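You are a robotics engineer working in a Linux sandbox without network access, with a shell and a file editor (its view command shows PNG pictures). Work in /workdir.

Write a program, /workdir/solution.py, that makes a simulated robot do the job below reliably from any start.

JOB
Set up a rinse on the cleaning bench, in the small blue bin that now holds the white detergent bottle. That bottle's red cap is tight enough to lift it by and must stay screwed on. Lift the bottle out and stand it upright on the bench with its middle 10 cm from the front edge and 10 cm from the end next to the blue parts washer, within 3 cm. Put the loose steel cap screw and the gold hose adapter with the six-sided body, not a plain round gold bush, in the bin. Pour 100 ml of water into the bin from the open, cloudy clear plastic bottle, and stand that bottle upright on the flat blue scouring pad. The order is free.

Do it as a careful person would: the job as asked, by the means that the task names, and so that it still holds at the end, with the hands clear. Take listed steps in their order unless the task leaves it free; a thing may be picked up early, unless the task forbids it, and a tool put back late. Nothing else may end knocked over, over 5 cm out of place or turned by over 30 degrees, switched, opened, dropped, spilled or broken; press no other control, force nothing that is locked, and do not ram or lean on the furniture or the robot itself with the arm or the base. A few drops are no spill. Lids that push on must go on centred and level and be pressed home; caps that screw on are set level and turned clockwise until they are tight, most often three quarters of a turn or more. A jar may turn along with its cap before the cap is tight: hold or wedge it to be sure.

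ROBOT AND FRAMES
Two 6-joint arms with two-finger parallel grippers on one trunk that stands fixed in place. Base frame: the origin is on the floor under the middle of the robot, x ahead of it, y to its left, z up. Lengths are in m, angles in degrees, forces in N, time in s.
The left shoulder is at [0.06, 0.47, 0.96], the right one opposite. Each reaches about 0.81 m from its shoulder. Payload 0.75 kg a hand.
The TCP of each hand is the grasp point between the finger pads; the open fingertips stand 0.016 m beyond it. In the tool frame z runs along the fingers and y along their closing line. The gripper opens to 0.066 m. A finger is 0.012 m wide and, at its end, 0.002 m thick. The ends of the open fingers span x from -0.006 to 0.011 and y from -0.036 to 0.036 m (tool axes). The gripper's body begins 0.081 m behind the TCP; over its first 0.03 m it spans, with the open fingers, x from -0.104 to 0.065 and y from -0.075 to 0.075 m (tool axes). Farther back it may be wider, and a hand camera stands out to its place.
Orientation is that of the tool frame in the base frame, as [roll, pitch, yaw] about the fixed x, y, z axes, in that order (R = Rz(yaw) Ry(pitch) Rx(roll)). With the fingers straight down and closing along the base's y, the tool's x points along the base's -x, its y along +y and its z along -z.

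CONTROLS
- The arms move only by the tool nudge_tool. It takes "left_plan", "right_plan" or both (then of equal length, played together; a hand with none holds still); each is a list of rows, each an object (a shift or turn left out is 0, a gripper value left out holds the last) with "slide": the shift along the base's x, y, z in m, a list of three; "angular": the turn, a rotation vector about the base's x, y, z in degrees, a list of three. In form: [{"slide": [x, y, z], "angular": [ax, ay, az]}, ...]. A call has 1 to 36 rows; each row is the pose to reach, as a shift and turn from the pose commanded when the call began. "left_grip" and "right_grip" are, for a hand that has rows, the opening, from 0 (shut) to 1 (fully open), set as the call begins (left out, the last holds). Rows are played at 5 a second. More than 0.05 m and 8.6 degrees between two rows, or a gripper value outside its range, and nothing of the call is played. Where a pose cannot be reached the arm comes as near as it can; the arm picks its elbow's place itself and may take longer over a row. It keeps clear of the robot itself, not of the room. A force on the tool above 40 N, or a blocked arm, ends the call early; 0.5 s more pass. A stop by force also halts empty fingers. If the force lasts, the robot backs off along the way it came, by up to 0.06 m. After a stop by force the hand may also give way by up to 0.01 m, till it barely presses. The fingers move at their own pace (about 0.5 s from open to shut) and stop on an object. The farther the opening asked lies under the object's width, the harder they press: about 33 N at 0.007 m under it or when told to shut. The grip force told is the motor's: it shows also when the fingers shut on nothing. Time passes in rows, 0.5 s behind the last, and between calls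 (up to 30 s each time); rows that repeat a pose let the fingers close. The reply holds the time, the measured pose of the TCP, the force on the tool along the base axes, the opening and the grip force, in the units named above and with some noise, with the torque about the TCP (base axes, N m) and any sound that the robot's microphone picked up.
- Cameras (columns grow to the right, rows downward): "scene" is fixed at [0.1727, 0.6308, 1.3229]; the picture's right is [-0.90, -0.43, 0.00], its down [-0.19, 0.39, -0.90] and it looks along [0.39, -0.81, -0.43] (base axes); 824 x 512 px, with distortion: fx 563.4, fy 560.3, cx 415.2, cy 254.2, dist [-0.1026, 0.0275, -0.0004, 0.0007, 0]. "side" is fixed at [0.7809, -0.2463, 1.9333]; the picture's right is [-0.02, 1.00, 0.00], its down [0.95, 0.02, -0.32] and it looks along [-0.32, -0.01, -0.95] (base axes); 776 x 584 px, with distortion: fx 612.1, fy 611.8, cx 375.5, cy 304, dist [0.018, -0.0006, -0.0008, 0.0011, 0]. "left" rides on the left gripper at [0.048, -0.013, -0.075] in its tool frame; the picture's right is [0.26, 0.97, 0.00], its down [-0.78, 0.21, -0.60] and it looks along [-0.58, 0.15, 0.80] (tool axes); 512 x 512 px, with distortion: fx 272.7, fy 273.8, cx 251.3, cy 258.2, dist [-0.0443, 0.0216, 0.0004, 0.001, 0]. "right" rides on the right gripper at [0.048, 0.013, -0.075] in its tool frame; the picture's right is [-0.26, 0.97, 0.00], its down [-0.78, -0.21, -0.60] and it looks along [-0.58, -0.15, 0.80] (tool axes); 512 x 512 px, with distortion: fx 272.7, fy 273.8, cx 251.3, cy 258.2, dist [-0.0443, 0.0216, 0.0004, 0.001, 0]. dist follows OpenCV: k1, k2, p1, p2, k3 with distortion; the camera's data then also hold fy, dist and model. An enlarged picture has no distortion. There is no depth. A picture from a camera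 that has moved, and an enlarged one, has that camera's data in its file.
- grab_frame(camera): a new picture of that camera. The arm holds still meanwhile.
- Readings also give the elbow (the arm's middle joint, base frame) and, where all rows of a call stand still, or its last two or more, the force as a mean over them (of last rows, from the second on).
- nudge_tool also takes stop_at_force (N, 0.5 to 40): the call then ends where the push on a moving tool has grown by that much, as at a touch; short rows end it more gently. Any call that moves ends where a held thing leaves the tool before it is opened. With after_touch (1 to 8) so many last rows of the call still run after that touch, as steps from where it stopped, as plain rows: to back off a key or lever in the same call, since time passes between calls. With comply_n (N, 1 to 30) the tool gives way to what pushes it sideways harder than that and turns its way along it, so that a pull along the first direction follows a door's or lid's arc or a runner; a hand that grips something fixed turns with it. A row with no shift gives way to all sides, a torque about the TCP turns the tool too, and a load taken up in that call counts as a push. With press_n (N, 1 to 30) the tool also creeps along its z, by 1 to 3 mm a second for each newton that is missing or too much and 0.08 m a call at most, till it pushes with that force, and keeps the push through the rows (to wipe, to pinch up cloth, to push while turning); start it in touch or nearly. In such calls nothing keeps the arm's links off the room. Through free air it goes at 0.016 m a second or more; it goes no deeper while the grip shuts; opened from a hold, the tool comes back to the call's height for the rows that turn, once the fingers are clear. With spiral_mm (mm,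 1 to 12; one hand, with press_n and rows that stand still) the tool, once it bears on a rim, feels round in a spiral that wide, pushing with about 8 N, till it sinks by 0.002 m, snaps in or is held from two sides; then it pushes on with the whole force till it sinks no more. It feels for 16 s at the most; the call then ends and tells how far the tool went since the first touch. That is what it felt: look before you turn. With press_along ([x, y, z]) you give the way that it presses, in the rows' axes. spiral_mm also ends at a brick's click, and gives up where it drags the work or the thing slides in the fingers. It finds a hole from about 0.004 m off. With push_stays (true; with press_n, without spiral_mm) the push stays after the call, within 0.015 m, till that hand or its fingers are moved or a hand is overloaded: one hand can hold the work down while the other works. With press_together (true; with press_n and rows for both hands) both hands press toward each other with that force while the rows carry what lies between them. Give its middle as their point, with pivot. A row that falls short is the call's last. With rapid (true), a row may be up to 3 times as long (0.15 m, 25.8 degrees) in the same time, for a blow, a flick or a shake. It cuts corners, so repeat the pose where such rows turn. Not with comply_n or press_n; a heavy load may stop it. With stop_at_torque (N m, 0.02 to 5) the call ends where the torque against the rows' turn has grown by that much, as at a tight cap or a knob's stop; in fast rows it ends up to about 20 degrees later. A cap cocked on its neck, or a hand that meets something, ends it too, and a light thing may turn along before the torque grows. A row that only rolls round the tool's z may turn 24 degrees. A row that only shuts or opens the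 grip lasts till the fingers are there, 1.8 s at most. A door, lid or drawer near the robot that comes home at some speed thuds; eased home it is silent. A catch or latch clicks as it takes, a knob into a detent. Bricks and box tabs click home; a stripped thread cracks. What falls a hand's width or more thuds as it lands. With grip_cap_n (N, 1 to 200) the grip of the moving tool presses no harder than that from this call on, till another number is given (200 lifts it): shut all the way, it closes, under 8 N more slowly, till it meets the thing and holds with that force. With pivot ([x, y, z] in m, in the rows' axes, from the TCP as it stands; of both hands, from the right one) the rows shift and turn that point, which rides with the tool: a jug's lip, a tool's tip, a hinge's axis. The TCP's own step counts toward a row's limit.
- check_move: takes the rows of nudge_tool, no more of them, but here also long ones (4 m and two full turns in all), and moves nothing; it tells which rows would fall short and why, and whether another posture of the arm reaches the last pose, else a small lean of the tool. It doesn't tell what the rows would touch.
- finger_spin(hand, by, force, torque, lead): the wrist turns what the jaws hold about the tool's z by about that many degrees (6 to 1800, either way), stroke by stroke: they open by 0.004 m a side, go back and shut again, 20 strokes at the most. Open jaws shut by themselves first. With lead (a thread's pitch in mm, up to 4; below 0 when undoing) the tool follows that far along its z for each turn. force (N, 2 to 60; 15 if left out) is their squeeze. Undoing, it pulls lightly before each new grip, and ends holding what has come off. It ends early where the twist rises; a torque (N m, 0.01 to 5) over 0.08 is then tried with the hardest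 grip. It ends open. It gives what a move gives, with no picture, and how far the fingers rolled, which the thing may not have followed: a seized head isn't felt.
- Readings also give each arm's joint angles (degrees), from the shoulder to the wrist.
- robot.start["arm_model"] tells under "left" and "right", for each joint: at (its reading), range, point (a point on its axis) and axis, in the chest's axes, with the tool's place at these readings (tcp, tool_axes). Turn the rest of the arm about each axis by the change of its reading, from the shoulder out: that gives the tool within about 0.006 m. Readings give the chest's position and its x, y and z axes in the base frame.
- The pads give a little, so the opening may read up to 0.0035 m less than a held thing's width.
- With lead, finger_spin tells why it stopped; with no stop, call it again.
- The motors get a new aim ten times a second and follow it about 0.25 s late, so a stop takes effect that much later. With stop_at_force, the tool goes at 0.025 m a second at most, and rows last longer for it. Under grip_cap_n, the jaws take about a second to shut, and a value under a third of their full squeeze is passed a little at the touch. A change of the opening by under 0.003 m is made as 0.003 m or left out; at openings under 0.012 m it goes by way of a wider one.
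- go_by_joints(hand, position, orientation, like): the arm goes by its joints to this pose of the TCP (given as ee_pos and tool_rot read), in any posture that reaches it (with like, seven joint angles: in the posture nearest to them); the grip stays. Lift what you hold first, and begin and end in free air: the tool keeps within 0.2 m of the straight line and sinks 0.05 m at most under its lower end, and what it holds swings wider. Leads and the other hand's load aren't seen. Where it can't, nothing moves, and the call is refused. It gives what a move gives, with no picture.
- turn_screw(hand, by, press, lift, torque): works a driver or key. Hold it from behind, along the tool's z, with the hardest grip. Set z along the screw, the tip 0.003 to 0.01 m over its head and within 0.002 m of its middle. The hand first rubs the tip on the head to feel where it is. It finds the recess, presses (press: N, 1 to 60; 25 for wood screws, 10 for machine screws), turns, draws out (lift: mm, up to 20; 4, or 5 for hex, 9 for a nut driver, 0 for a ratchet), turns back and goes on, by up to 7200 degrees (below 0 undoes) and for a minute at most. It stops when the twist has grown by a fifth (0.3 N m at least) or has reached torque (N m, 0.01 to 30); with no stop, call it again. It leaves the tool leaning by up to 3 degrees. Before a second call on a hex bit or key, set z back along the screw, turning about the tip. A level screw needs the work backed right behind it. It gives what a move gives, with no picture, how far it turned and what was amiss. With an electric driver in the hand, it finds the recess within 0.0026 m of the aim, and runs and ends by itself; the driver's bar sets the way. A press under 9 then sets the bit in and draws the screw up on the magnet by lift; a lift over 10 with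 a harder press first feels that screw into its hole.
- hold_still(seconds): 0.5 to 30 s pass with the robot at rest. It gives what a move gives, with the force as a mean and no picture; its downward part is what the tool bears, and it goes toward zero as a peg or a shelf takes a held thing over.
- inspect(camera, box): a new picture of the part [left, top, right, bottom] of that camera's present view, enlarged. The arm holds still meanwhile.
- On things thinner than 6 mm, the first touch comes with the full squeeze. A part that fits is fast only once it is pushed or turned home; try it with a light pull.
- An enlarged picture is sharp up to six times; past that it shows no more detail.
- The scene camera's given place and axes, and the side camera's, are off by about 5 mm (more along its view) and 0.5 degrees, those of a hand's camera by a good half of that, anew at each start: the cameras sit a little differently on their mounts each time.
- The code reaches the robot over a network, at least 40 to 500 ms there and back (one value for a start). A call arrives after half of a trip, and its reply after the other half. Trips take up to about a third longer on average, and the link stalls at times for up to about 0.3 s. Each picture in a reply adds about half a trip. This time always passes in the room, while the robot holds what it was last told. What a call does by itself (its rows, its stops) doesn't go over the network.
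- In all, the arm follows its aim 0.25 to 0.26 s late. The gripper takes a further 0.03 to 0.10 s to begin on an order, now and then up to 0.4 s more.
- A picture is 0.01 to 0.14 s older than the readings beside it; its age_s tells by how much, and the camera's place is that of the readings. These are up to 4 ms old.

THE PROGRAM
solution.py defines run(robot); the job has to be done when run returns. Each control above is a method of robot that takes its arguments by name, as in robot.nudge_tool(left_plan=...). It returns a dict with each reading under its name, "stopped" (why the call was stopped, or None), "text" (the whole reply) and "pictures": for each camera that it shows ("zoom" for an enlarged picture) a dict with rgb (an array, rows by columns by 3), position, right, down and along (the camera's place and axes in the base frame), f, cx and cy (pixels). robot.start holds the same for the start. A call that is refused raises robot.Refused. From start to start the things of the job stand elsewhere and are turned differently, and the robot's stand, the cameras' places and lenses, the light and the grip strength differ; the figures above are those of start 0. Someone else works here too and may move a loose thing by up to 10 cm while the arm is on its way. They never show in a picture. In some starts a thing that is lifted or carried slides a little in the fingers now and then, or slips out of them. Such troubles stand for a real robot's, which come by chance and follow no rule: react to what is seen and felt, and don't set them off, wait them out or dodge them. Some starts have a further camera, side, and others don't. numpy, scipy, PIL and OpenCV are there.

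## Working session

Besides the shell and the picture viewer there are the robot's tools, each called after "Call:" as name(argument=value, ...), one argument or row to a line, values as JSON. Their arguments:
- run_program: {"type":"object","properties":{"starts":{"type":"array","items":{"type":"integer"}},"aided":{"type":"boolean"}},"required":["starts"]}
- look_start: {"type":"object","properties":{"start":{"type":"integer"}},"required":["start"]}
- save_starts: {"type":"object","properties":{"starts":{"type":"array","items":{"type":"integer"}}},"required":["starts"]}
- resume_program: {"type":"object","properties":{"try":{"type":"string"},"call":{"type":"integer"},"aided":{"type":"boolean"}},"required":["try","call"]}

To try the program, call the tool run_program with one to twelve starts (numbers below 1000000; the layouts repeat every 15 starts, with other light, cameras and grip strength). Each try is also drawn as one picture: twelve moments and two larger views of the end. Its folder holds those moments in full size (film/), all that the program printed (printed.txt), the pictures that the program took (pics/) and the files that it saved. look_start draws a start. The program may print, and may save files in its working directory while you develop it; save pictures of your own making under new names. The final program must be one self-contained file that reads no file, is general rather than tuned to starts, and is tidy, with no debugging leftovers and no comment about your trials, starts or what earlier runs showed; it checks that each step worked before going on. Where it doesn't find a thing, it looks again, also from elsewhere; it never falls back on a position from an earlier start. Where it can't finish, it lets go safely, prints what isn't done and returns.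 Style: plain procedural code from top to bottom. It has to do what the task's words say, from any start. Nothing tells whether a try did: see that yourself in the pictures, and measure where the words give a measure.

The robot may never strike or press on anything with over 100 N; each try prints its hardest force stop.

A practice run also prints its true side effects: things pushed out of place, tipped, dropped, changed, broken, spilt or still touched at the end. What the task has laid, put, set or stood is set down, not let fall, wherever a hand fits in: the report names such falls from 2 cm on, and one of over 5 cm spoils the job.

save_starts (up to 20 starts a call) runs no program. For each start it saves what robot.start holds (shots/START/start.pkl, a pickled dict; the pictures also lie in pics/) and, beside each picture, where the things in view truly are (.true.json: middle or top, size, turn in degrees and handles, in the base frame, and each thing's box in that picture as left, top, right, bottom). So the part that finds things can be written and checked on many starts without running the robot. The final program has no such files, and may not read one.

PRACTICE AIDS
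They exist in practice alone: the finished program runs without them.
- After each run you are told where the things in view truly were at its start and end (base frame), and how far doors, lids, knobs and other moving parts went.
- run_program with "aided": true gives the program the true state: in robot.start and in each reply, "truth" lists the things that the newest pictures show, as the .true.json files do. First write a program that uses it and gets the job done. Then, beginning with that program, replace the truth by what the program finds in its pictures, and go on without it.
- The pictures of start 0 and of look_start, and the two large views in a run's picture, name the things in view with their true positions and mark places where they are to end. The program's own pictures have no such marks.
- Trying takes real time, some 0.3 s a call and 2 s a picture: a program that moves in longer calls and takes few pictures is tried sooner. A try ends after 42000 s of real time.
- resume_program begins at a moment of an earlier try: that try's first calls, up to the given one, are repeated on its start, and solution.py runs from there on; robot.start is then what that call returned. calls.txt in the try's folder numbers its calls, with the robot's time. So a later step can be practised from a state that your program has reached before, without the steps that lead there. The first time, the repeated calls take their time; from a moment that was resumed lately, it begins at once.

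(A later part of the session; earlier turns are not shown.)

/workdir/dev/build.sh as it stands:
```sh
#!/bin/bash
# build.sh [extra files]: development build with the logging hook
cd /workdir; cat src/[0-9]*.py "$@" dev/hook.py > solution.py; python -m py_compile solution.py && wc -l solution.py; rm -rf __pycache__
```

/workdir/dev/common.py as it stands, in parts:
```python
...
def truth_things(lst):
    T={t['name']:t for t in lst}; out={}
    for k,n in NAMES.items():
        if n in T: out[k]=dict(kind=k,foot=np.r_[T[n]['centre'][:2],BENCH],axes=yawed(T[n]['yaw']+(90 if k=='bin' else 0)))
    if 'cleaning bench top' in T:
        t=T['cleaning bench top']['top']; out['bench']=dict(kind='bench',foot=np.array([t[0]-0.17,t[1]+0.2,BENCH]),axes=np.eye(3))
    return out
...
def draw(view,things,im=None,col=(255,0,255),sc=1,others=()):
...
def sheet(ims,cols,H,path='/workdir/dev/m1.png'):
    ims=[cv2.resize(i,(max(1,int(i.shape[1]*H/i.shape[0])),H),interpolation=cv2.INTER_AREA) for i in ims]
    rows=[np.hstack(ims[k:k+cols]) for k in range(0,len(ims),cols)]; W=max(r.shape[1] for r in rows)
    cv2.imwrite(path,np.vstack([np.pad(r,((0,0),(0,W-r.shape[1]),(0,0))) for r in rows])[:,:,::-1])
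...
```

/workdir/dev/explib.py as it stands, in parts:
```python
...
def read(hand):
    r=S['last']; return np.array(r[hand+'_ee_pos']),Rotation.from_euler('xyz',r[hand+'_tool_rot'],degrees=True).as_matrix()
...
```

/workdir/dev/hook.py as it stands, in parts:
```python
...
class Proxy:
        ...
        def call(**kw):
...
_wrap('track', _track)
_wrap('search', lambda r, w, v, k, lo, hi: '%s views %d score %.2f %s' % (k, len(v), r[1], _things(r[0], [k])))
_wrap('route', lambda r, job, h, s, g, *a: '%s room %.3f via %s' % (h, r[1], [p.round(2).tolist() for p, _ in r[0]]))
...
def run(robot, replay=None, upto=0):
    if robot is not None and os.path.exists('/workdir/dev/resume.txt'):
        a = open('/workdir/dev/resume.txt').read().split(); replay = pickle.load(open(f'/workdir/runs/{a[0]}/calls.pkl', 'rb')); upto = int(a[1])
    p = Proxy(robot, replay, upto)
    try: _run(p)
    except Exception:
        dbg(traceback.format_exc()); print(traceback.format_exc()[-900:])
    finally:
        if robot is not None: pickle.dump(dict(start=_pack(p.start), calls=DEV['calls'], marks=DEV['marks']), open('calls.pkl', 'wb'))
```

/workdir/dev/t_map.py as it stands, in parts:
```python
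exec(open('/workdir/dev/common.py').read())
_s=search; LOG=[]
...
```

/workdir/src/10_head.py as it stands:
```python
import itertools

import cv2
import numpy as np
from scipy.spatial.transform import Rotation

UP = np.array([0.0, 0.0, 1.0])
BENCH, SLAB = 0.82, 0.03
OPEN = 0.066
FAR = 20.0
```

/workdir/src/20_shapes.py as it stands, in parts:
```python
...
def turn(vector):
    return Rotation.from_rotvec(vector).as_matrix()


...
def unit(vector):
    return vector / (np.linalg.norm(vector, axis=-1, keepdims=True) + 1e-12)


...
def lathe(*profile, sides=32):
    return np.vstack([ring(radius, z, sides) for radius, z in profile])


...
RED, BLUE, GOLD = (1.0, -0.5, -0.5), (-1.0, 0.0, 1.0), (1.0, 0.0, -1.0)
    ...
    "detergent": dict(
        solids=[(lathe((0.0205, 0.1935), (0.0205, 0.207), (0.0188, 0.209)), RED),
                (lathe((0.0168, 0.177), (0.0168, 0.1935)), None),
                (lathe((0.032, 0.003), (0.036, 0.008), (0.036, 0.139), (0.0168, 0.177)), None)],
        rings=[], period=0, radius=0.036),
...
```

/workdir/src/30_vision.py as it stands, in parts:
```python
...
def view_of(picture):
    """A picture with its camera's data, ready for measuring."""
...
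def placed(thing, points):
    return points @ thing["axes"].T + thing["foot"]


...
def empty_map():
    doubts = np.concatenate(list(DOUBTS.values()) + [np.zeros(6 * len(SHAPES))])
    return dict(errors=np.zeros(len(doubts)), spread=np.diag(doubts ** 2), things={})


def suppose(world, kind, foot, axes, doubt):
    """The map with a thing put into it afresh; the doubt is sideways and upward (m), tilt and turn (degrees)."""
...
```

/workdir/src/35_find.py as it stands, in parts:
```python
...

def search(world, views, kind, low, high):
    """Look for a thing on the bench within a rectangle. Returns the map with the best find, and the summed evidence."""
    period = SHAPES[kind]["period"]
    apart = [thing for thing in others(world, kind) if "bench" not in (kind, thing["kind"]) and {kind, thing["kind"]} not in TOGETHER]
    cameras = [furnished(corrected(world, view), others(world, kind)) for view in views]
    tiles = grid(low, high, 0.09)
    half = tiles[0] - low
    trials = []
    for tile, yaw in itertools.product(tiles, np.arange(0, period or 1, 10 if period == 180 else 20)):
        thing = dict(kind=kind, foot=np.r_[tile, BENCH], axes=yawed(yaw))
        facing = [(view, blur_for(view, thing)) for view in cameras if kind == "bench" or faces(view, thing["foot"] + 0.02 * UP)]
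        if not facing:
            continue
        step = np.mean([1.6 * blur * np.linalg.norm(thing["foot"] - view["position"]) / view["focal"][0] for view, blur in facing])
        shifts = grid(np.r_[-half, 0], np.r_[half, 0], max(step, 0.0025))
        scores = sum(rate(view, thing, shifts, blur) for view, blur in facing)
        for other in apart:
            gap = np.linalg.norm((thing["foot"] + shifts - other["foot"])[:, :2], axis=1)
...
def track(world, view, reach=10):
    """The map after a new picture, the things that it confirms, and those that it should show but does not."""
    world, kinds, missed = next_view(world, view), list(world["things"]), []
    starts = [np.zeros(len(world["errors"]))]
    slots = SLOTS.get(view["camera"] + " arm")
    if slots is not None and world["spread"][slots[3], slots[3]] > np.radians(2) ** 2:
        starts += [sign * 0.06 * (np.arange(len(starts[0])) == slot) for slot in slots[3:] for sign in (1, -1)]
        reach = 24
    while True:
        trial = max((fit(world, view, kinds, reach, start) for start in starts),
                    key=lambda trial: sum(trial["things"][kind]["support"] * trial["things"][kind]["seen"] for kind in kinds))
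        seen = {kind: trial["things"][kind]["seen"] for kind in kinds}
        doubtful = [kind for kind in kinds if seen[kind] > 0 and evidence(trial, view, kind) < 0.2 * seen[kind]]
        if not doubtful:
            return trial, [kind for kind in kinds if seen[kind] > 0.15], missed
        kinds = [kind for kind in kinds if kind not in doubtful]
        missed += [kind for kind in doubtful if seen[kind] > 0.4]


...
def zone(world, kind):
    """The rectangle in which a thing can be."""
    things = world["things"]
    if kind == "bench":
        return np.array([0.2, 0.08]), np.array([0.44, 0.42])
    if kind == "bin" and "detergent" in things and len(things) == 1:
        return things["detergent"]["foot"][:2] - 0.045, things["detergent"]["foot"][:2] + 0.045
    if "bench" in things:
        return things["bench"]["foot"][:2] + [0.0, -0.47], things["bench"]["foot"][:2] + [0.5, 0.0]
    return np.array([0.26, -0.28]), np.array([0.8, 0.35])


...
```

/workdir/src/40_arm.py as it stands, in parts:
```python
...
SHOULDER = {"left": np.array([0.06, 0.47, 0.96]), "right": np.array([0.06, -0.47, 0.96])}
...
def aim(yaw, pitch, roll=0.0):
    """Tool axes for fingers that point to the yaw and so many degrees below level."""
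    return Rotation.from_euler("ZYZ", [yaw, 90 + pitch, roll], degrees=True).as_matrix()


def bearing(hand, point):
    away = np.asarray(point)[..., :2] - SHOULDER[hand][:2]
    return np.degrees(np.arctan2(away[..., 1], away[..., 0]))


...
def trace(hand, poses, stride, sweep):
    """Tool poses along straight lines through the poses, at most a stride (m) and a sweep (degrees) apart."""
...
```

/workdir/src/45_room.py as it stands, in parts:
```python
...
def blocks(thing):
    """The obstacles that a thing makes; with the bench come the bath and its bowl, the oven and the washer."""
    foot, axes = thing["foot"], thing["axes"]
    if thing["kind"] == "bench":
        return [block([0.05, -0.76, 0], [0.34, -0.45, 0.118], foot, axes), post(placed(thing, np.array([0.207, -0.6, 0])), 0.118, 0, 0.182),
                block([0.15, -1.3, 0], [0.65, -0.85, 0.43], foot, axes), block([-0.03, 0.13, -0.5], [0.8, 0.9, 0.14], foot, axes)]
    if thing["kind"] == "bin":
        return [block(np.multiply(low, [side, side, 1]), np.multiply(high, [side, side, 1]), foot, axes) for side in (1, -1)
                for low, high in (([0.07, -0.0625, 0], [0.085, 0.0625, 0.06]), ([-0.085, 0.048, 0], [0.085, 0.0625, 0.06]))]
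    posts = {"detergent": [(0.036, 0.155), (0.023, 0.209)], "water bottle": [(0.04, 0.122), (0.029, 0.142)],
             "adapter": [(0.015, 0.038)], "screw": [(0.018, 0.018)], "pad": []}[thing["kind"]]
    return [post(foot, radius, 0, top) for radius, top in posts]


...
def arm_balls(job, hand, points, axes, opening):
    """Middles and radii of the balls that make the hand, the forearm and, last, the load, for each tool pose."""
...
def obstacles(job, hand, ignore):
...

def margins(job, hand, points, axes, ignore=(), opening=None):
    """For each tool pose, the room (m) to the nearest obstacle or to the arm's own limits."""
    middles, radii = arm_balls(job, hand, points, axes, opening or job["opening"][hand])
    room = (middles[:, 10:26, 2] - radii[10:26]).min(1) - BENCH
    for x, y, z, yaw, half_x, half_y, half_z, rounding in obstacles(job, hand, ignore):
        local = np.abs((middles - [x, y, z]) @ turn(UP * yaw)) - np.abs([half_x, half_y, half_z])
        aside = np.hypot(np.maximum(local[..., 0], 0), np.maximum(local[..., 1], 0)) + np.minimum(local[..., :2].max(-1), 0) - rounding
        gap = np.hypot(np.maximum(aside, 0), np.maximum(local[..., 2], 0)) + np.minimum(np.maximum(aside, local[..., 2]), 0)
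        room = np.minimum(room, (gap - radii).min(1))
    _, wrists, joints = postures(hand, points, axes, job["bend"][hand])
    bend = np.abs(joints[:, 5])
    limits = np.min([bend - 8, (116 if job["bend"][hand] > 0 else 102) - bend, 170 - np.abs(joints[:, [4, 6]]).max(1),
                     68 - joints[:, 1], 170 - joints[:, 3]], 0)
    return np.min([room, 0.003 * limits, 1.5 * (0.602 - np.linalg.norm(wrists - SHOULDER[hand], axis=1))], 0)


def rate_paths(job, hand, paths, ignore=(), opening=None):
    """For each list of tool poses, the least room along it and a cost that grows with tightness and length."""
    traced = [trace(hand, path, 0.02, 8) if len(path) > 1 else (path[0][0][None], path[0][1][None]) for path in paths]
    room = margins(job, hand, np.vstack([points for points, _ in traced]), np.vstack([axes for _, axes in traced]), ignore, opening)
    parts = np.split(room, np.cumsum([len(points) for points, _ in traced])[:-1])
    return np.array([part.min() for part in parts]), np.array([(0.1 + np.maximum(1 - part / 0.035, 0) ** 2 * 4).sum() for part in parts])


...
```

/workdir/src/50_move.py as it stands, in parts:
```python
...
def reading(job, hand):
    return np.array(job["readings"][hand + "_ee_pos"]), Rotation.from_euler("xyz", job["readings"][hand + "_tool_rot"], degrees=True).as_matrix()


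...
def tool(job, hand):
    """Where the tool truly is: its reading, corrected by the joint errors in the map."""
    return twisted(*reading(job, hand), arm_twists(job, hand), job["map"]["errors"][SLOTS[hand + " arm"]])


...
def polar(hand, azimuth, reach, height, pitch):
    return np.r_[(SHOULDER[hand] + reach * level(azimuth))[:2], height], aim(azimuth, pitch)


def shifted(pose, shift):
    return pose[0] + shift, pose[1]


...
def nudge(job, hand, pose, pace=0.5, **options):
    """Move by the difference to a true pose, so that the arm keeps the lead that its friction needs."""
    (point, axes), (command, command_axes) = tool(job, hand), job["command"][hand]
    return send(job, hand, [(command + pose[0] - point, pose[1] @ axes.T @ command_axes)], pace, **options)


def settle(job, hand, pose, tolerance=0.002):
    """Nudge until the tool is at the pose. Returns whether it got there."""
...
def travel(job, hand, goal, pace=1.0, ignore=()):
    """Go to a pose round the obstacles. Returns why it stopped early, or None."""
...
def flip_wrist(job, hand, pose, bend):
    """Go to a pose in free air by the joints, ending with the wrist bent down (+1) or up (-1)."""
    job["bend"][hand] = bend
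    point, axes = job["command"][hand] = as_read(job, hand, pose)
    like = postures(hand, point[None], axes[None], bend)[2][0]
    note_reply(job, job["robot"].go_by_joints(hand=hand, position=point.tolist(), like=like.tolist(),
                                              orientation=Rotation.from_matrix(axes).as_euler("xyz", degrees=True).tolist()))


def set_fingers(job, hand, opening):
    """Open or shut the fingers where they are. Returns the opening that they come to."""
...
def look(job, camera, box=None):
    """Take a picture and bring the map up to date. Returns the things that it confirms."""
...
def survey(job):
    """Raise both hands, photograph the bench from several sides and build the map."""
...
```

```bash
cd /workdir; python - <<'E'
import re
def sub(path, a, b, n=1):
    s=open(path).read(); assert a in s, (path,a); open(path,'w').write(s.replace(a,b) if n==0 else s.replace(a,b,n))
sub('src/10_head.py','BENCH, SLAB = 0.82, 0.03\n','BENCH, SLAB, BIN_FLOOR, PAD_TOP = 0.82, 0.03, 0.003, 0.009\n')
sub('src/20_shapes.py','''(lathe((0.0205, 0.1935), (0.0205, 0.207), (0.0188, 0.209)), RED),
                (lathe((0.0168, 0.177), (0.0168, 0.1935)), None),
                (lathe((0.032, 0.003), (0.036, 0.008), (0.036, 0.139), (0.0168, 0.177)), None)]''','''(lathe((0.0205, 0.1905), (0.0205, 0.204), (0.0188, 0.206)), RED),
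                (lathe((0.0168, 0.174), (0.0168, 0.1905)), None),
                (lathe((0.032, 0.0), (0.036, 0.005), (0.036, 0.136), (0.0168, 0.174)), None)]''')
sub('src/35_find.py','def search(world, views, kind, low, high):\n    """Look for a thing on the bench within a rectangle.','def search(world, views, kind, low, high, height):\n    """Look for a thing that stands at a height within a rectangle.')
sub('src/35_find.py','foot=np.r_[tile, BENCH]','foot=np.r_[tile, height]')
sub('src/35_find.py','''    """The rectangle in which a thing can be."""
    things = world["things"]
    if kind == "bench":
        return np.array([0.2, 0.08]), np.array([0.44, 0.42])
    if kind == "bin" and "detergent" in things and len(things) == 1:
        return things["detergent"]["foot"][:2] - 0.045, things["detergent"]["foot"][:2] + 0.045
    if "bench" in things:
        return things["bench"]["foot"][:2] + [0.0, -0.47], things["bench"]["foot"][:2] + [0.5, 0.0]
    return np.array([0.26, -0.28]), np.array([0.8, 0.35])''','''    """The rectangle in which a thing can be at the start, and the height of its foot."""
    things, height = world["things"], BENCH + BIN_FLOOR * (kind == "detergent")
    if kind == "bench":
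        return np.array([0.2, 0.08]), np.array([0.44, 0.42]), height
    if kind == "bin" and "detergent" in things and len(things) == 1:
        return things["detergent"]["foot"][:2] - 0.045, things["detergent"]["foot"][:2] + 0.045, height
    if "bench" in things:
        return things["bench"]["foot"][:2] + [0.0, -0.47], things["bench"]["foot"][:2] + [0.5, 0.0], height
    return np.array([0.26, -0.28]), np.array([0.8, 0.35]), height''')
sub('src/45_room.py','''def margins(job, hand, points, axes, ignore=(), opening=None):
    """For each tool pose, the room (m) to the nearest obstacle or to the arm's own limits."""
    middles, radii = arm_balls(job, hand, points, axes, opening or job["opening"][hand])
    room = (middles[:, 10:26, 2] - radii[10:26]).min(1) - BENCH
    for x, y, z, yaw, half_x, half_y, half_z, rounding in obstacles(job, hand, ignore):
        local = np.abs((middles - [x, y, z]) @ turn(UP * yaw)) - np.abs([half_x, half_y, half_z])
        aside = np.hypot(np.maximum(local[..., 0], 0), np.maximum(local[..., 1], 0)) + np.minimum(local[..., :2].max(-1), 0) - rounding
        gap = np.hypot(np.maximum(aside, 0), np.maximum(local[..., 2], 0)) + np.minimum(np.maximum(aside, local[..., 2]), 0)
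        room = np.minimum(room, (gap - radii).min(1))
''','''def gaps(points, barriers):
    """How far each point is from the nearest obstacle; negative inside one."""
    nearest = np.full(points.shape[:-1], FAR)
    for x, y, z, yaw, half_x, half_y, half_z, rounding in barriers:
        local = np.abs((points - [x, y, z]) @ turn(UP * yaw)) - np.abs([half_x, half_y, half_z])
        aside = np.hypot(np.maximum(local[..., 0], 0), np.maximum(local[..., 1], 0)) + np.minimum(local[..., :2].max(-1), 0) - rounding
        gap = np.hypot(np.maximum(aside, 0), np.maximum(local[..., 2], 0)) + np.minimum(np.maximum(aside, local[..., 2]), 0)
        nearest = np.minimum(nearest, gap)
    return nearest


def margins(job, hand, points, axes, ignore=(), opening=None):
    """For each tool pose, the room (m) to the nearest obstacle or to the arm's own limits."""
    middles, radii = arm_balls(job, hand, points, axes, opening or job["opening"][hand])
    room = np.minimum((middles[:, 10:26, 2] - radii[10:26]).min(1) - BENCH, (gaps(middles, obstacles(job, hand, ignore)) - radii).min(1))
''')
sub('src/45_room.py','(0.036, 0.155), (0.023, 0.209)','(0.036, 0.152), (0.023, 0.206)')
sub('dev/hook.py',"lambda r, w, v, k, lo, hi:","lambda r, w, v, k, *a:")
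sub('dev/common.py',"foot=np.r_[T[n]['centre'][:2],BENCH]","foot=np.r_[T[n]['centre'][:2],T[n]['foot_top_z'][0]]")
E
cat > src/60_handle.py <<'E'


# ------------------------------------------------------------------ taking and setting down

# Where a thing is taken: the height on it, the depth in the fingers, the opening that goes round it,
# and the openings between which it is held.
GRIPS = {"detergent": dict(height=0.1945, depth=-0.002, opening=OPEN, widths=(0.035, 0.044)),
         "water bottle": dict(height=0.1325, depth=-0.002, opening=OPEN, widths=(0.047, 0.059)),
         "adapter": dict(height=0.02, depth=0.01, opening=0.05, widths=(0.012, 0.033)),
         "screw": dict(height=0.008, depth=0.0105, opening=0.04, widths=(0.006, 0.021))}


def grip_pose(thing, axes):
    grip = GRIPS[thing["kind"]]
    return thing["foot"] + UP * (grip["height"] + 0.004 * abs(axes[2, 0])) - axes @ [0.003, 0, grip["depth"]], axes


def backed(pose, gap):
    """The pose, drawn back and up by the gap."""
    return shifted(pose, gap * unit(0.45 * UP - pose[1][:, 2]))


def upright(axes):
    return Rotation.align_vectors([UP], [axes[:, 2]])[0].as_matrix() @ axes


def tilt(axes):
    return np.degrees(np.arccos(np.clip(axes[2, 2], -1, 1)))


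def holding(job, hand, foot, axes):
    """The tool pose that brings the hand's load to this foot and these axes."""
    load = job["held"][hand]
    turned = axes @ load["axes"].T
    return foot - turned @ load["foot"], turned


def roomiest(job, hand, paths, costs=0.0, ignore=(), opening=None):
    """Of several paths, the index of the one with the most room; room counts for more than the costs."""
    room, tightness = rate_paths(job, hand, paths, ignore, opening)
    best = int(np.argmin(costs + tightness / [len(trace(hand, path, 0.02, 8)[0]) for path in paths] - 300 * np.minimum(room, 0.02)))
    if room[best] < -0.004:
        raise RuntimeError(f"the {hand} hand has no room")
    return best


def approach(job, hand, kind, axes):
    """Bring the open fingers round a thing in stages, with a look at each. Returns whether they got there."""
    if travel(job, hand, backed(grip_pose(job["map"]["things"][kind], axes), 0.12)):
        return False
    set_fingers(job, hand, GRIPS[kind]["opening"])
    for gap in (0.075, 0.04, 0.0, 0.0):
        if kind not in look(job, hand):
            return False
        if not settle(job, hand, backed(grip_pose(job["map"]["things"][kind], axes), gap), 0.0015 + gap * gap):
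            return False
    return True


def holds(job, hand):
    least, most = GRIPS[job["held"][hand]["kind"]]["widths"]
    return least < job["readings"][hand + "_width"] < most


def pinch(job, hand, kind):
    """Shut the fingers on a thing. Returns whether they hold it."""
    point, axes = tool(job, hand)
    thing = job["map"]["things"][kind]
    job["held"][hand] = dict(kind=kind, foot=(thing["foot"] - point) @ axes * [1, 0, 1], axes=axes.T @ thing["axes"])
    set_fingers(job, hand, 0.0)
    set_fingers(job, hand, 0.0)
    return holds(job, hand)


def release(job, hand, height, opening):
    """Open the fingers and note that the load now stands at this height."""
    thing = job["map"]["things"][job["held"].pop(hand)["kind"]]
    set_fingers(job, hand, opening)
    job["map"] = suppose(job["map"], thing["kind"], np.r_[thing["foot"][:2], height], upright(thing["axes"]), [0.006, 0.001, 0.2, 10])


def withdraw(job, hand, kind):
    """Draw the open hand away from a thing."""
    start = tool(job, hand)
    paths = [[start, shifted(start, unit(rise * UP - start[1][:, 2]) * 0.09)] for rise in (0.3, 0.7, 1.5, 5.0)]
    nudge(job, hand, paths[int(np.argmin(rate_paths(job, hand, paths, [kind])[1]))][1], 0.6)


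def lower(job, hand, foot):
    """Lower the load upright till it bears on what lies under the foot."""
    kind = job["held"][hand]["kind"]
    for height in (0.025, 0.008):
        look(job, hand)
        settle(job, hand, holding(job, hand, foot + height * UP, upright(job["map"]["things"][kind]["axes"])), 0.003)
    for _ in range(6):
        before = tool(job, hand)
        stopped = nudge(job, hand, shifted(before, -0.006 * UP), 0.1)
        above = job["map"]["things"][kind]["foot"][2] - foot[2]
        if stopped or (above < 0.005 and before[0][2] - tool(job, hand)[0][2] < 0.0015):
            return
E
cat > src/70_steps.py <<'E'


# ------------------------------------------------------------------ the detergent bottle

def detergent_goal(job):
    return placed(job["map"]["things"]["bench"], np.array([0.1, -0.1, 0.0]))


def stand_detergent(job):
    hand, kind = "right", "detergent"
    thing, goal = job["map"]["things"][kind], detergent_goal(job)
    paths = []
    for yaw, pitch in itertools.product((-32, -24, -16, 16, 24, 32), (12, 18, 24, 30, 36)):
        start = grip_pose(thing, aim(bearing(hand, thing["foot"]) + yaw, pitch))
        end = grip_pose(dict(thing, foot=goal), aim(bearing(hand, goal) + yaw, pitch))
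        paths.append([backed(start, 0.12), start, shifted(start, 0.08 * UP), shifted(end, 0.04 * UP), end])
    path = paths[roomiest(job, hand, paths, ignore=[kind])]
    if not (approach(job, hand, kind, path[1][1]) and pinch(job, hand, kind)):
        raise RuntimeError("no hold")
    nudge(job, hand, shifted(tool(job, hand), 0.09 * UP), 0.4)
    look(job, hand)
    look(job, "scene")
    travel(job, hand, shifted(path[-1], 0.045 * UP), 0.6)
    look(job, "scene")
    lower(job, hand, detergent_goal(job))
    release(job, hand, BENCH, OPEN)
    withdraw(job, hand, kind)
    look(job, hand)
    travel(job, hand, polar(hand, *SURVEY[hand][1]))
    look(job, hand)
    travel(job, hand, polar(hand, *REST[hand]))
    look(job, "scene")
E
cat > src/90_run.py <<'E'


def run(robot):
    job = dict(robot=robot, readings=robot.start, map=empty_map(), held={},
               bend=dict(left=1, right=1), opening=dict(left=OPEN, right=OPEN))
    job["command"] = {hand: reading(job, hand) for hand in SHOULDER}
    survey(job)
    stand_detergent(job)
E
cat > dev/wraps.py <<'E'

DEV_WRAPS = dict(roomiest=lambda r, job, h, paths, costs=0.0, ignore=(), opening=None: '%s of %d room %.3f axes z %s x %s' % (h, len(paths), rate_paths(job, h, [paths[r]], ignore, opening)[0][0], paths[r][-1][1][:, 2].round(2), paths[r][-1][1][:, 0].round(2)))
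E
dev/build.sh dev/wraps.py
```

```text
1048 solution.py
```

Call:
run_program(
  starts=[3],
  aided=true,
)

```text
start 3: the program ran to its end; ended at 58 s after 20 calls; force stops 0; side effects: none; picture: runs/008_start3/film.png
truly, at the start (base frame, m): detergent bottle middle [0.5, -0.109, 0.918], turned 90.0 degrees; cleaning bench top top [0.46, 0.05, 0.82], turned -90.0 degrees; hose adapter middle [0.314, 0.105, 0.839], turned -53.0 degrees; parts bin middle [0.5, -0.109, 0.85], turned 90.0 degrees; kit screw middle [0.35, -0.076, 0.829], turned 76.0 degrees; catch bottle middle [0.46, 0.021, 0.891], turned 90.0 degrees; scouring pad middle [0.571, 0.138, 0.825], turned -10.0 degrees; detergent bottle cap middle [0.5, -0.109, 1.021], turned 90.0 degrees; ultrasonic bath power switch middle [0.357, -0.25, 0.88], turned to -0.0 degrees (shut 0.0, open 90.0); ultrasonic bath time dial middle [0.357, -0.34, 0.88], turned to -0.0 degrees (shut 0.0, open 120.0); ultrasonic bath start button middle [0.36, -0.41, 0.868], slid to -0.0 (shut 0.0, open 0.004)
truly, at the end (base frame, m): detergent bottle middle [0.5, -0.109, 0.918], turned 90.0 degrees; cleaning bench top top [0.46, 0.05, 0.82], turned -90.0 degrees; hose adapter middle [0.314, 0.105, 0.839], turned -53.0 degrees; parts bin middle [0.5, -0.109, 0.85], turned 90.0 degrees; kit screw middle [0.35, -0.076, 0.829], turned 76.0 degrees; catch bottle middle [0.46, 0.021, 0.891], turned 90.0 degrees; scouring pad middle [0.571, 0.138, 0.825], turned -10.0 degrees; detergent bottle cap middle [0.5, -0.109, 1.021], turned 90.0 degrees; ultrasonic bath power switch middle [0.357, -0.25, 0.88], turned to -0.0 degrees (shut 0.0, open 90.0); ultrasonic bath time dial middle [0.357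, -0.34, 0.88], turned to -0.0 degrees (shut 0.0, open 120.0); ultrasonic bath start button middle [0.36, -0.41, 0.868], slid to -0.0 (shut 0.0, open 0.004); oily valve block middle [0.71, -0.003, 0.845], turned -95.0 degrees; cleaning bench clean rag drawer middle [0.448, -0.3, 0.696], slid to -0.0 (shut 0.0, open 0.336)
truly, parts that move: ultrasonic bath power switch turns from 0 (shut) to 90 (open) degrees: -0 at the start, -0 to -0 on the way, -0 at the end; ultrasonic bath time dial turns from 0 (shut) to 120 (open) degrees: -0 at the start, -0 to -0 on the way, -0 at the end; ultrasonic bath start button slides from 0 (shut) to 4 (open) mm: -0 at the start, -0 to -0 on the way, -0 at the end; drying oven power switch turns from 0 (shut) to 90 (open) degrees: -0 at the start, -0 to -0 on the way, -0 at the end; cleaning bench clean rag drawer slides from 0 (shut) to 336 (open) mm: -0 at the start, -0 to -0 on the way, -0 at the end
Traceback (most recent call last):
  File "solution.py", line 1044, in run
    try: _run(p)
         ~~~~^^^
  File "solution.py", line 984, in run
    stand_detergent(job)
    ~~~~~~~~~~~~~~~^^^^^
  File "solution.py", line 963, in stand_detergent
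    raise RuntimeError("no hold")
RuntimeError: no hold
```

```bash
cd /workdir; ls runs/008_start3; cut -c1-330 runs/008_start3/dev.txt; cat runs/008_start3/calls.txt | head -30
```

```text
calls.pkl
calls.txt
dev.txt
film
film.png
pics
printed.txt
solution.py
1   l nudge 16  t4 [0.1301 0.2093 1.173 ] q [ 74 -26  95   1  91   0] F [-0.  1. -1.] w 0.066 0.1  
2   r nudge 15  t8 [ 0.3053 -0.3551  1.1719] q [ 24 -26  96   1  91  -1] F [5. 3. 2.] w 0.066 0.1  
3   r nudge 5  t9 [ 0.3144 -0.2208  1.172 ] q [ 44 -14  87   1  82  -1] F [ -8.  -8. -10.] w 0.066 0.0  
5   r nudge 5  t11 [ 0.3169 -0.1056  1.1213] q [54  5 75  1 81 -1] F [ -8. -13. -11.] w 0.066 0.0  
7   r nudge 4  t12 [ 0.3751 -0.1539  1.1118] q [45 12 65  1 93  0] F [-14. -12. -12.] w 0.066 0.2  
9   r nudge 8  t14 [ 0.3057 -0.3548  1.1726] q [ 24 -26  95   1  91  -1] F [9. 6. 9.] w 0.066 0.1  
9 fit_mount right [ 1.8 -0.7 -3.8  0.4 -0.1  0.2] [0.0s]
10   l nudge 7  t17 [0.2828 0.2449 1.1738] q [ 44 -24  97   1  77  -1] F [-2.  2.  3.] w 0.066 0.1  
12   l nudge 5  t18 [0.2476 0.2631 1.1245] q [ 47 -18  96   1  96  -1] F [-4.  5. -6.] w 0.066 0.0  
14   l nudge 6  t20 [0.3542 0.1738 1.1238] q [ 45 -10  96   1  60  -1] F [-3.  2.  2.] w 0.066 0.1  
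16   l nudge 8  t22 [0.1322 0.2073 1.1674] q [ 74 -26  96   1  90  -1] F [ 1. -1. -8.] w 0.066 0.1  
16 fit_mount left [ 0.   0.   1.3  1.8  0.1 -1.8] [0.0s]
16 track right  sup [] strain 0 [0.0s]
16 search detergent views 1 score 0.83 det(500,-102,3|-0|t0) [0.3s]
16 search bin views 1 score 0.67 bin(502,-101,-0|2|t0) [0.1s]
16 search adapter views 1 score 0.70 ada(311,110,-0|7|t0) [0.7s]
16 search pad views 1 score 0.27 pad(358,303,0|2|t0) [2.4s]
16 track right det(505,-106,3|-0|t0) bin(505,-105,0|1|t0) ada(318,110,-0|9|t0) sup [84, 94, 76] strain 1 [0.0s]
16 search pad views 1 score 0.49 pad(580,151,-0|171|t0) [2.4s]
16 track right det(506,-112,3|-0|t0) bin(505,-111,0|-0|t0) ada(321,107,-0|8|t0) sup [89, 94, 74] strain 3 [0.0s]
16 search pad views 1 score 0.35 pad(582,144,-0|-11|t0) [2.4s]
16 track left det(503,-110,3|-0|t0) bin(503,-109,0|0|t0) ada(317,106,-0|7|t0) sup [91, 59, 89] strain 2 [0.3s]
16 search pad views 1 score 0.91 pad(580,138,-0|169|t0) [2.3s]
16 track left det(504,-109,3|-0|t0) bin(504,-108,-0|-0|t0) ada(319,108,-0|7|t0) pad(580,140,-0|169|t0) sup [88, 61, 88, 97] strain 3 [0.1s]
16 track left det(504,-110,3|0|t0) bin(504,-108,0|-0|t0) pad(580,139,-0|169|t0) sup [81, 64, 97] strain 2 [0.1s]
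16 search bench views 6 score 2.39 ben(295,253,-0|-0|t0) [0.5s]
16 search water bottle views 6 score 2.74 wat(465,23,0|-0|t0) [1.2s]
16 search screw views 6 score 1.72 scr(351,-74,-0|80|t0) [19.4s]
17 track scene det(504,-111,4|0|t0) bin(504,-109,0|-0|t0) ada(317,107,-0|7|t0) pad(576,139,-1|169|t0) wat(464,23,0|0|t0) sup [93, 90, 87, 91, 80] strain 7 MISSED ['bench', 'screw'] [0.2s]
17 roomiest right of 30 room 0.047 axes z [ 0.85  0.49 -0.21] x [-0.18 -0.1  -0.98] [0.1s]
17 route right room 0.076 via [[0.41, -0.12, 1.09]] [0.4s]
18   r nudge 15  t57 [ 0.4094 -0.1334  1.0828] q [ 64   4 110 -89  55 109] F [ -4. -13.  -2.] w 0.066 0.1  
19   r nudge 3 {'right_grip': 1.0} t58 [ 0.4096 -0.1324  1.0834] q [ 64   4 110 -90  55 110] F [ -4. -13.  -1.] w 0.066 0.2  
20 track right  sup [] strain 1 [0.1s]
20 Traceback (most recent call last):
  File "solution.py", line 1044, in run
    try: _run(p)
         ~~~~^^^
  File "solution.py", line 984, in run
    stand_detergent(job)
    ~~~~~~~~~~~~~~~^^^^^
  File "solution.py", line 963, in stand_detergent
    raise RuntimeError("no hold")
RuntimeError: no hold

1 3.8 s nudge_tool
2 7.5 s nudge_tool
3 9.1 s nudge_tool
4 9.1 s grab_frame
5 10.8 s nudge_tool
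6 10.8 s grab_frame
7 12.2 s nudge_tool
8 12.3 s grab_frame
9 14.5 s nudge_tool
10 16.6 s nudge_tool
11 16.6 s grab_frame
12 18.2 s nudge_tool
13 18.3 s grab_frame
14 20.1 s nudge_tool
15 20.2 s grab_frame
16 22.4 s nudge_tool
17 52.5 s grab_frame
18 56.9 s nudge_tool
19 58.0 s nudge_tool
20 58.1 s grab_frame
```

```bash
cd /workdir; cat > dev/v.py <<'E'
# v.py run call [call...] : overlays of the tracked map on the pictures of these calls
exec(open('/workdir/dev/common.py').read())
a=sys.argv[1:]; raw='raw' in a; a=[x for x in a if x!='raw']; H=440; cols=3
for x in list(a):
    if x.startswith('H'): H=int(x[1:]); a.remove(x)
    elif x.startswith('C'): cols=int(x[1:]); a.remove(x)
D=pickle.load(open(glob.glob(f'/workdir/runs/{a[0]}*')[0]+'/calls.pkl','rb')); ims=[]
for n in map(int,a[1:]):
    name,kw,r=D['calls'][n-1]; pic=dict(list(r['pictures'].values())[0]); pic['rgb']=cv2.imdecode(pic['rgb'][1],1)
    v=view_of(pic); im=pic['rgb'].copy(); M=[m for m in D['marks'] if m[0]==n]
    if M and not raw:
        _,c,things,conf,miss=M[-1]; v=dict(v,**c); v.pop('free',None); im=cv2.resize(im,None,fx=1.5,fy=1.5)
        for k,t in things.items():
            if (t['foot']+0.1*UP-v['position'])@v['axes'][:,2]>0: draw(v,[t],im,(0,255,0) if k in conf else (255,0,0) if k in miss else (255,0,255),1.5)
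    if kw['camera']!='scene' and 'up' not in a: im=np.ascontiguousarray(im[::-1,::-1])
    cv2.putText(im,f'{n} {kw["camera"]}',(5,25),0,0.8,(255,255,0),2); ims.append(im)
sheet(ims,cols,H)
E
python dev/v.py 008 17 20 H520
```

```text
(no output)
```

View /workdir/dev/m1.png

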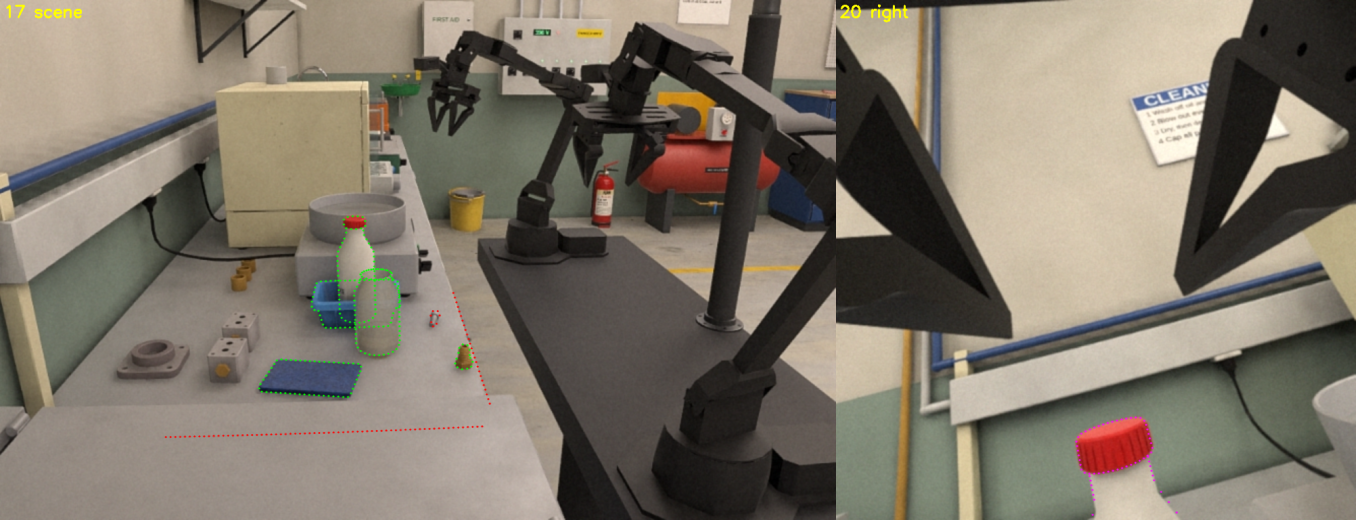

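```bash
cd /workdir; cat > dev/sub.py <<'E'
def sub(path, a, b):
    path='/workdir/'+path; s=open(path).read(); assert s.count(a)==1, (path,a,s.count(a)); open(path,'w').write(s.replace(a,b))
E
python - <<'E'
exec(open('dev/sub.py').read())
sub('src/35_find.py','if seen[kind] > 0.15], missed','if seen[kind] > 0.06], missed')
sub('src/60_handle.py','unit(0.45 * UP - pose[1][:, 2])','unit(0.25 * UP - pose[1][:, 2])')
sub('src/70_steps.py','''    paths = []
''','''    paths, costs = [], []
''')
sub('src/70_steps.py','''    path = paths[roomiest(job, hand, paths, ignore=[kind])]''','''        costs.append(0.002 * abs(pitch - 30) + 0.001 * abs(yaw))
    path = paths[roomiest(job, hand, paths, costs, [kind])]''')
E
dev/build.sh dev/wraps.py; echo "008_start3 17" > dev/resume.txt
```

```text
1049 solution.py
```

Call:
resume_program(
  try="008_start3",
  call=17,
  aided=true,
)

```text
start 3: the program ran to its end; ended at 118 s after 29 calls; force stops 1, the hardest at 40 N; side effects: none; picture: runs/009_start3/film.png
truly, at the start (base frame, m): detergent bottle middle [0.5, -0.109, 0.918], turned 90.0 degrees; cleaning bench top top [0.46, 0.05, 0.82], turned -90.0 degrees; hose adapter middle [0.314, 0.105, 0.839], turned -53.0 degrees; parts bin middle [0.5, -0.109, 0.85], turned 90.0 degrees; kit screw middle [0.35, -0.076, 0.829], turned 76.0 degrees; catch bottle middle [0.46, 0.021, 0.891], turned 90.0 degrees; scouring pad middle [0.571, 0.138, 0.825], turned -10.0 degrees; detergent bottle cap middle [0.5, -0.109, 1.021], turned 90.0 degrees; ultrasonic bath power switch middle [0.357, -0.25, 0.88], turned to -0.0 degrees (shut 0.0, open 90.0); ultrasonic bath time dial middle [0.357, -0.34, 0.88], turned to -0.0 degrees (shut 0.0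, open 120.0); ultrasonic bath start button middle [0.36, -0.41, 0.868], slid to -0.0 (shut 0.0, open 0.004)
truly, at the end (base frame, m): detergent bottle middle [0.388, 0.143, 0.915], turned 113.0 degrees; cleaning bench top top [0.46, 0.05, 0.82], turned -90.0 degrees; hose adapter middle [0.314, 0.105, 0.839], turned -53.0 degrees; parts bin middle [0.5, -0.109, 0.85], turned 90.0 degrees; kit screw middle [0.35, -0.076, 0.829], turned 76.0 degrees; catch bottle middle [0.46, 0.021, 0.891], turned 90.0 degrees; scouring pad middle [0.571, 0.138, 0.825], turned -10.0 degrees; ultrasonic bath time dial middle [0.357, -0.34, 0.88], turned to -0.0 degrees (shut 0.0, open 120.0); detergent bottle cap middle [0.388, 0.143, 1.018], turned 113.0 degrees; ultrasonic bath power switch middle [0.357, -0.25, 0.88], turned to -0.0 degrees (shut 0.0, open 90.0); ultrasonic bath start button middle [0.36, -0.41, 0.868], slid to -0.0 (shut 0.0, open 0.004); drying oven power switch middle [0.477, -0.62, 0.882], turned to -0.0 degrees (shut 0.0, open 90.0)
truly, parts that move: ultrasonic bath power switch turns from 0 (shut) to 90 (open) degrees: -0 at the start, -0 to -0 on the way, -0 at the end; ultrasonic bath time dial turns from 0 (shut) to 120 (open) degrees: -0 at the start, -0 to -0 on the way, -0 at the end; ultrasonic bath start button slides from 0 (shut) to 4 (open) mm: -0 at the start, -0 to -0 on the way, -0 at the end; drying oven power switch turns from 0 (shut) to 90 (open) degrees: -0 at the start, -0 to -0 on the way, -0 at the end; cleaning bench clean rag drawer slides from 0 (shut) to 336 (open) mm: -0 at the start, -0 to -0 on the way, -0 at the end
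```

```bash
cd /workdir; rm dev/resume.txt; awk '$1>=18' runs/009_start3/dev.txt | cut -c1-260
```

```text
18   r nudge 10  t85 [ 0.423  -0.1546  1.096 ] q [ 50  -5 107 -46  32  58] F [ -8. -10.  -4.] w 0.066 0.0  
19   r nudge 3 {'right_grip': 1.0} t86 [ 0.4235 -0.1525  1.0969] q [ 50  -5 107 -47  32  59] F [-6. -7. -0.] w 0.066 0.0  
20 track right det(504,-111,4|0|t0) sup [82] strain 1 [0.1s]
21   r nudge 4  t88 [ 0.4535 -0.1334  1.0665] q [ 49   2 105 -54  28  66] F [-10. -10.  -1.] w 0.066 0.0  
21 settle True err [-3.1  1.5 -1.9] [-0.1 -0.1  0.4] [0.0s]
22 track right det(503,-110,4|0|t0) sup [77] strain 1 [0.1s]
23   r nudge 3  t89 [ 0.4807 -0.1249  1.0447] q [ 47   8 101 -57  25  68] F [-10. -10.  -1.] w 0.066 0.0  
23 settle True err [-0.1  0.5 -1.1] [-0.2  0.2  0.2] [0.0s]
24 track right det(502,-110,4|0|t0) sup [71] strain 1 [0.1s]
25   r nudge 3  t91 [ 0.5067 -0.1147  1.02  ] q [ 45  14  98 -62  23  74] F [-11. -10.   2.] w 0.066 0.1  
25 settle True err [-1.4 -0.3  0.1] [ 0.   0.1 -0.4] [0.0s]
26 track right det(502,-111,4|0|t0) sup [65] strain 4 [0.1s]
26 settle True err [-0.9  0.4  0.8] [-0.1 -0.  -0.4] [0.0s]
27   r nudge 3 {'right_grip': 0.0} t92 [ 0.5082 -0.1138  1.0206] q [ 45  14  98 -62  22  73] F [-8. -9.  0.] w 0.0372 23.2  
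28   r nudge 3 {'right_grip': 0.0} t93 [ 0.5083 -0.1136  1.0207] q [ 45  14  98 -61  22  74] F [-6. -7.  0.] w 0.0372 23.0  
29   r nudge 8  t96 [ 0.5136 -0.1084  1.0741] q [ 45  14  86 -38  33  47] F [  2.   1. -14.] w 0.0372 22.7  
30 track right det(502,-117,59|-1|t3) sup [72] strain 1 [0.1s]
31 track scene det(502,-117,59|-1|t4) bin(503,-109,0|-0|t0) ada(315,108,-0|7|t0) pad(575,139,-1|169|t0) wat(463,22,0|-0|t0) sup [83, 92, 90, 93, 78] strain 1 MISSED ['bench', 'screw'] [0.2s]
31 route right room 0.009 via [[0.29, -0.05, 1.27], [0.4, 0.16, 1.06]] [0.4s]
32   r nudge 34  t104 [0.3957 0.1527 1.0426] q [ 66  43  45 -26  40  32] F [-13. -30. -11.] w 0.0372 23.5  
33 track scene det(390,148,25|23|t2) bin(503,-110,0|-0|t0) ada(315,107,-0|7|t0) pad(574,138,-1|169|t0) wat(463,21,0|-0|t0) sup [81, 93, 90, 93, 87] strain 2 MISSED ['bench'] [0.2s]
34 track right det(391,144,25|23|t3) pad(574,139,-1|169|t0) sup [69, 94] strain 7 [0.1s]
35   r nudge 1  t105 [0.4008 0.1531 1.0314] q [ 65  43  47 -25  36  34] F [ 6. 15. -0.] w 0.0372 23.0  
36   r nudge 1  t106 [0.4016 0.1524 1.0278] q [ 65  43  48 -26  36  34] F [12. 30. -1.] w 0.0372 23.1  
37   r nudge 2  t107 [0.4013 0.1512 1.0268] q [ 65  43  48 -25  36  34] F [  4.   9. -13.] w 0.0372 22.7  
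37 settle False err [  1.6   0.7 -16.2] [-1.3  0.8 -0.3] [0.0s]
38 track right det(392,146,8|23|t2) pad(574,139,-1|170|t0) sup [71, 96] strain 0 [0.1s]
38 settle True err [0.7 0.6 0.4] [-1.7  0.2 -0. ] [0.0s]
39   r nudge 3  t109 [0.4007 0.1503 1.0238] q [ 65  43  48 -25  36  34] F [-12. -29. -10.] w 0.0372 23.3 stopped in row 3 (right hand): the force on the tool passed its limit at 40 N (the readings are from after the stop); the commanded pose is now the measure
40   r nudge 3 {'right_grip': 1.0} t110 [0.4015 0.1519 1.0266] q [ 65  43  48 -26  36  35] F [ 4. 10.  4.] w 0.066 0.1  stops so far: 1, the hardest at 40 N
41   r nudge 5  t112 [0.3603 0.1091 1.0785] q [ 68  28  64 -28  37  38] F [10. 22.  2.] w 0.066 0.0  stops so far: 1, the hardest at 40 N
42 track right det(391,143,0|24|t0) pad(574,140,-1|170|t0) sup [75, 76] strain 2 [0.1s]
42 route right room 0.046 via [[0.32, -0.1, 1.12]] [0.3s]
43   r nudge 9  t114 [ 0.3178 -0.0949  1.123 ] q [54  6 72  3 82  0] F [ 2.  5. -5.] w 0.066 0.0  stops so far: 1, the hardest at 40 N
44 track right det(390,143,0|26|t0) bin(503,-107,0|-0|t0) ada(316,108,-0|8|t0) pad(575,141,-1|170|t0) ben(292,251,-0|0|t0) wat(463,23,0|-0|t0) scr(350,-75,-0|81|t0) sup [70, 96, 71, 86, 93, 85, 43] strain 5 [0.1s]
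44 route right room 0.078 via [[0.3, -0.36, 1.17]] [0.3s]
45   r nudge 9  t118 [ 0.3049 -0.3485  1.1859] q [ 24 -26  93   3  92   0] F [ 9.  6. 10.] w 0.066 0.1  stops so far: 1, the hardest at 40 N
46 track scene det(389,143,1|25|t0) bin(503,-107,0|0|t0) ada(315,108,-0|8|t0) pad(575,141,-1|170|t0) wat(463,23,0|0|t0) sup [82, 91, 88, 92, 84] strain 1 MISSED ['bench'] [0.2s]
```

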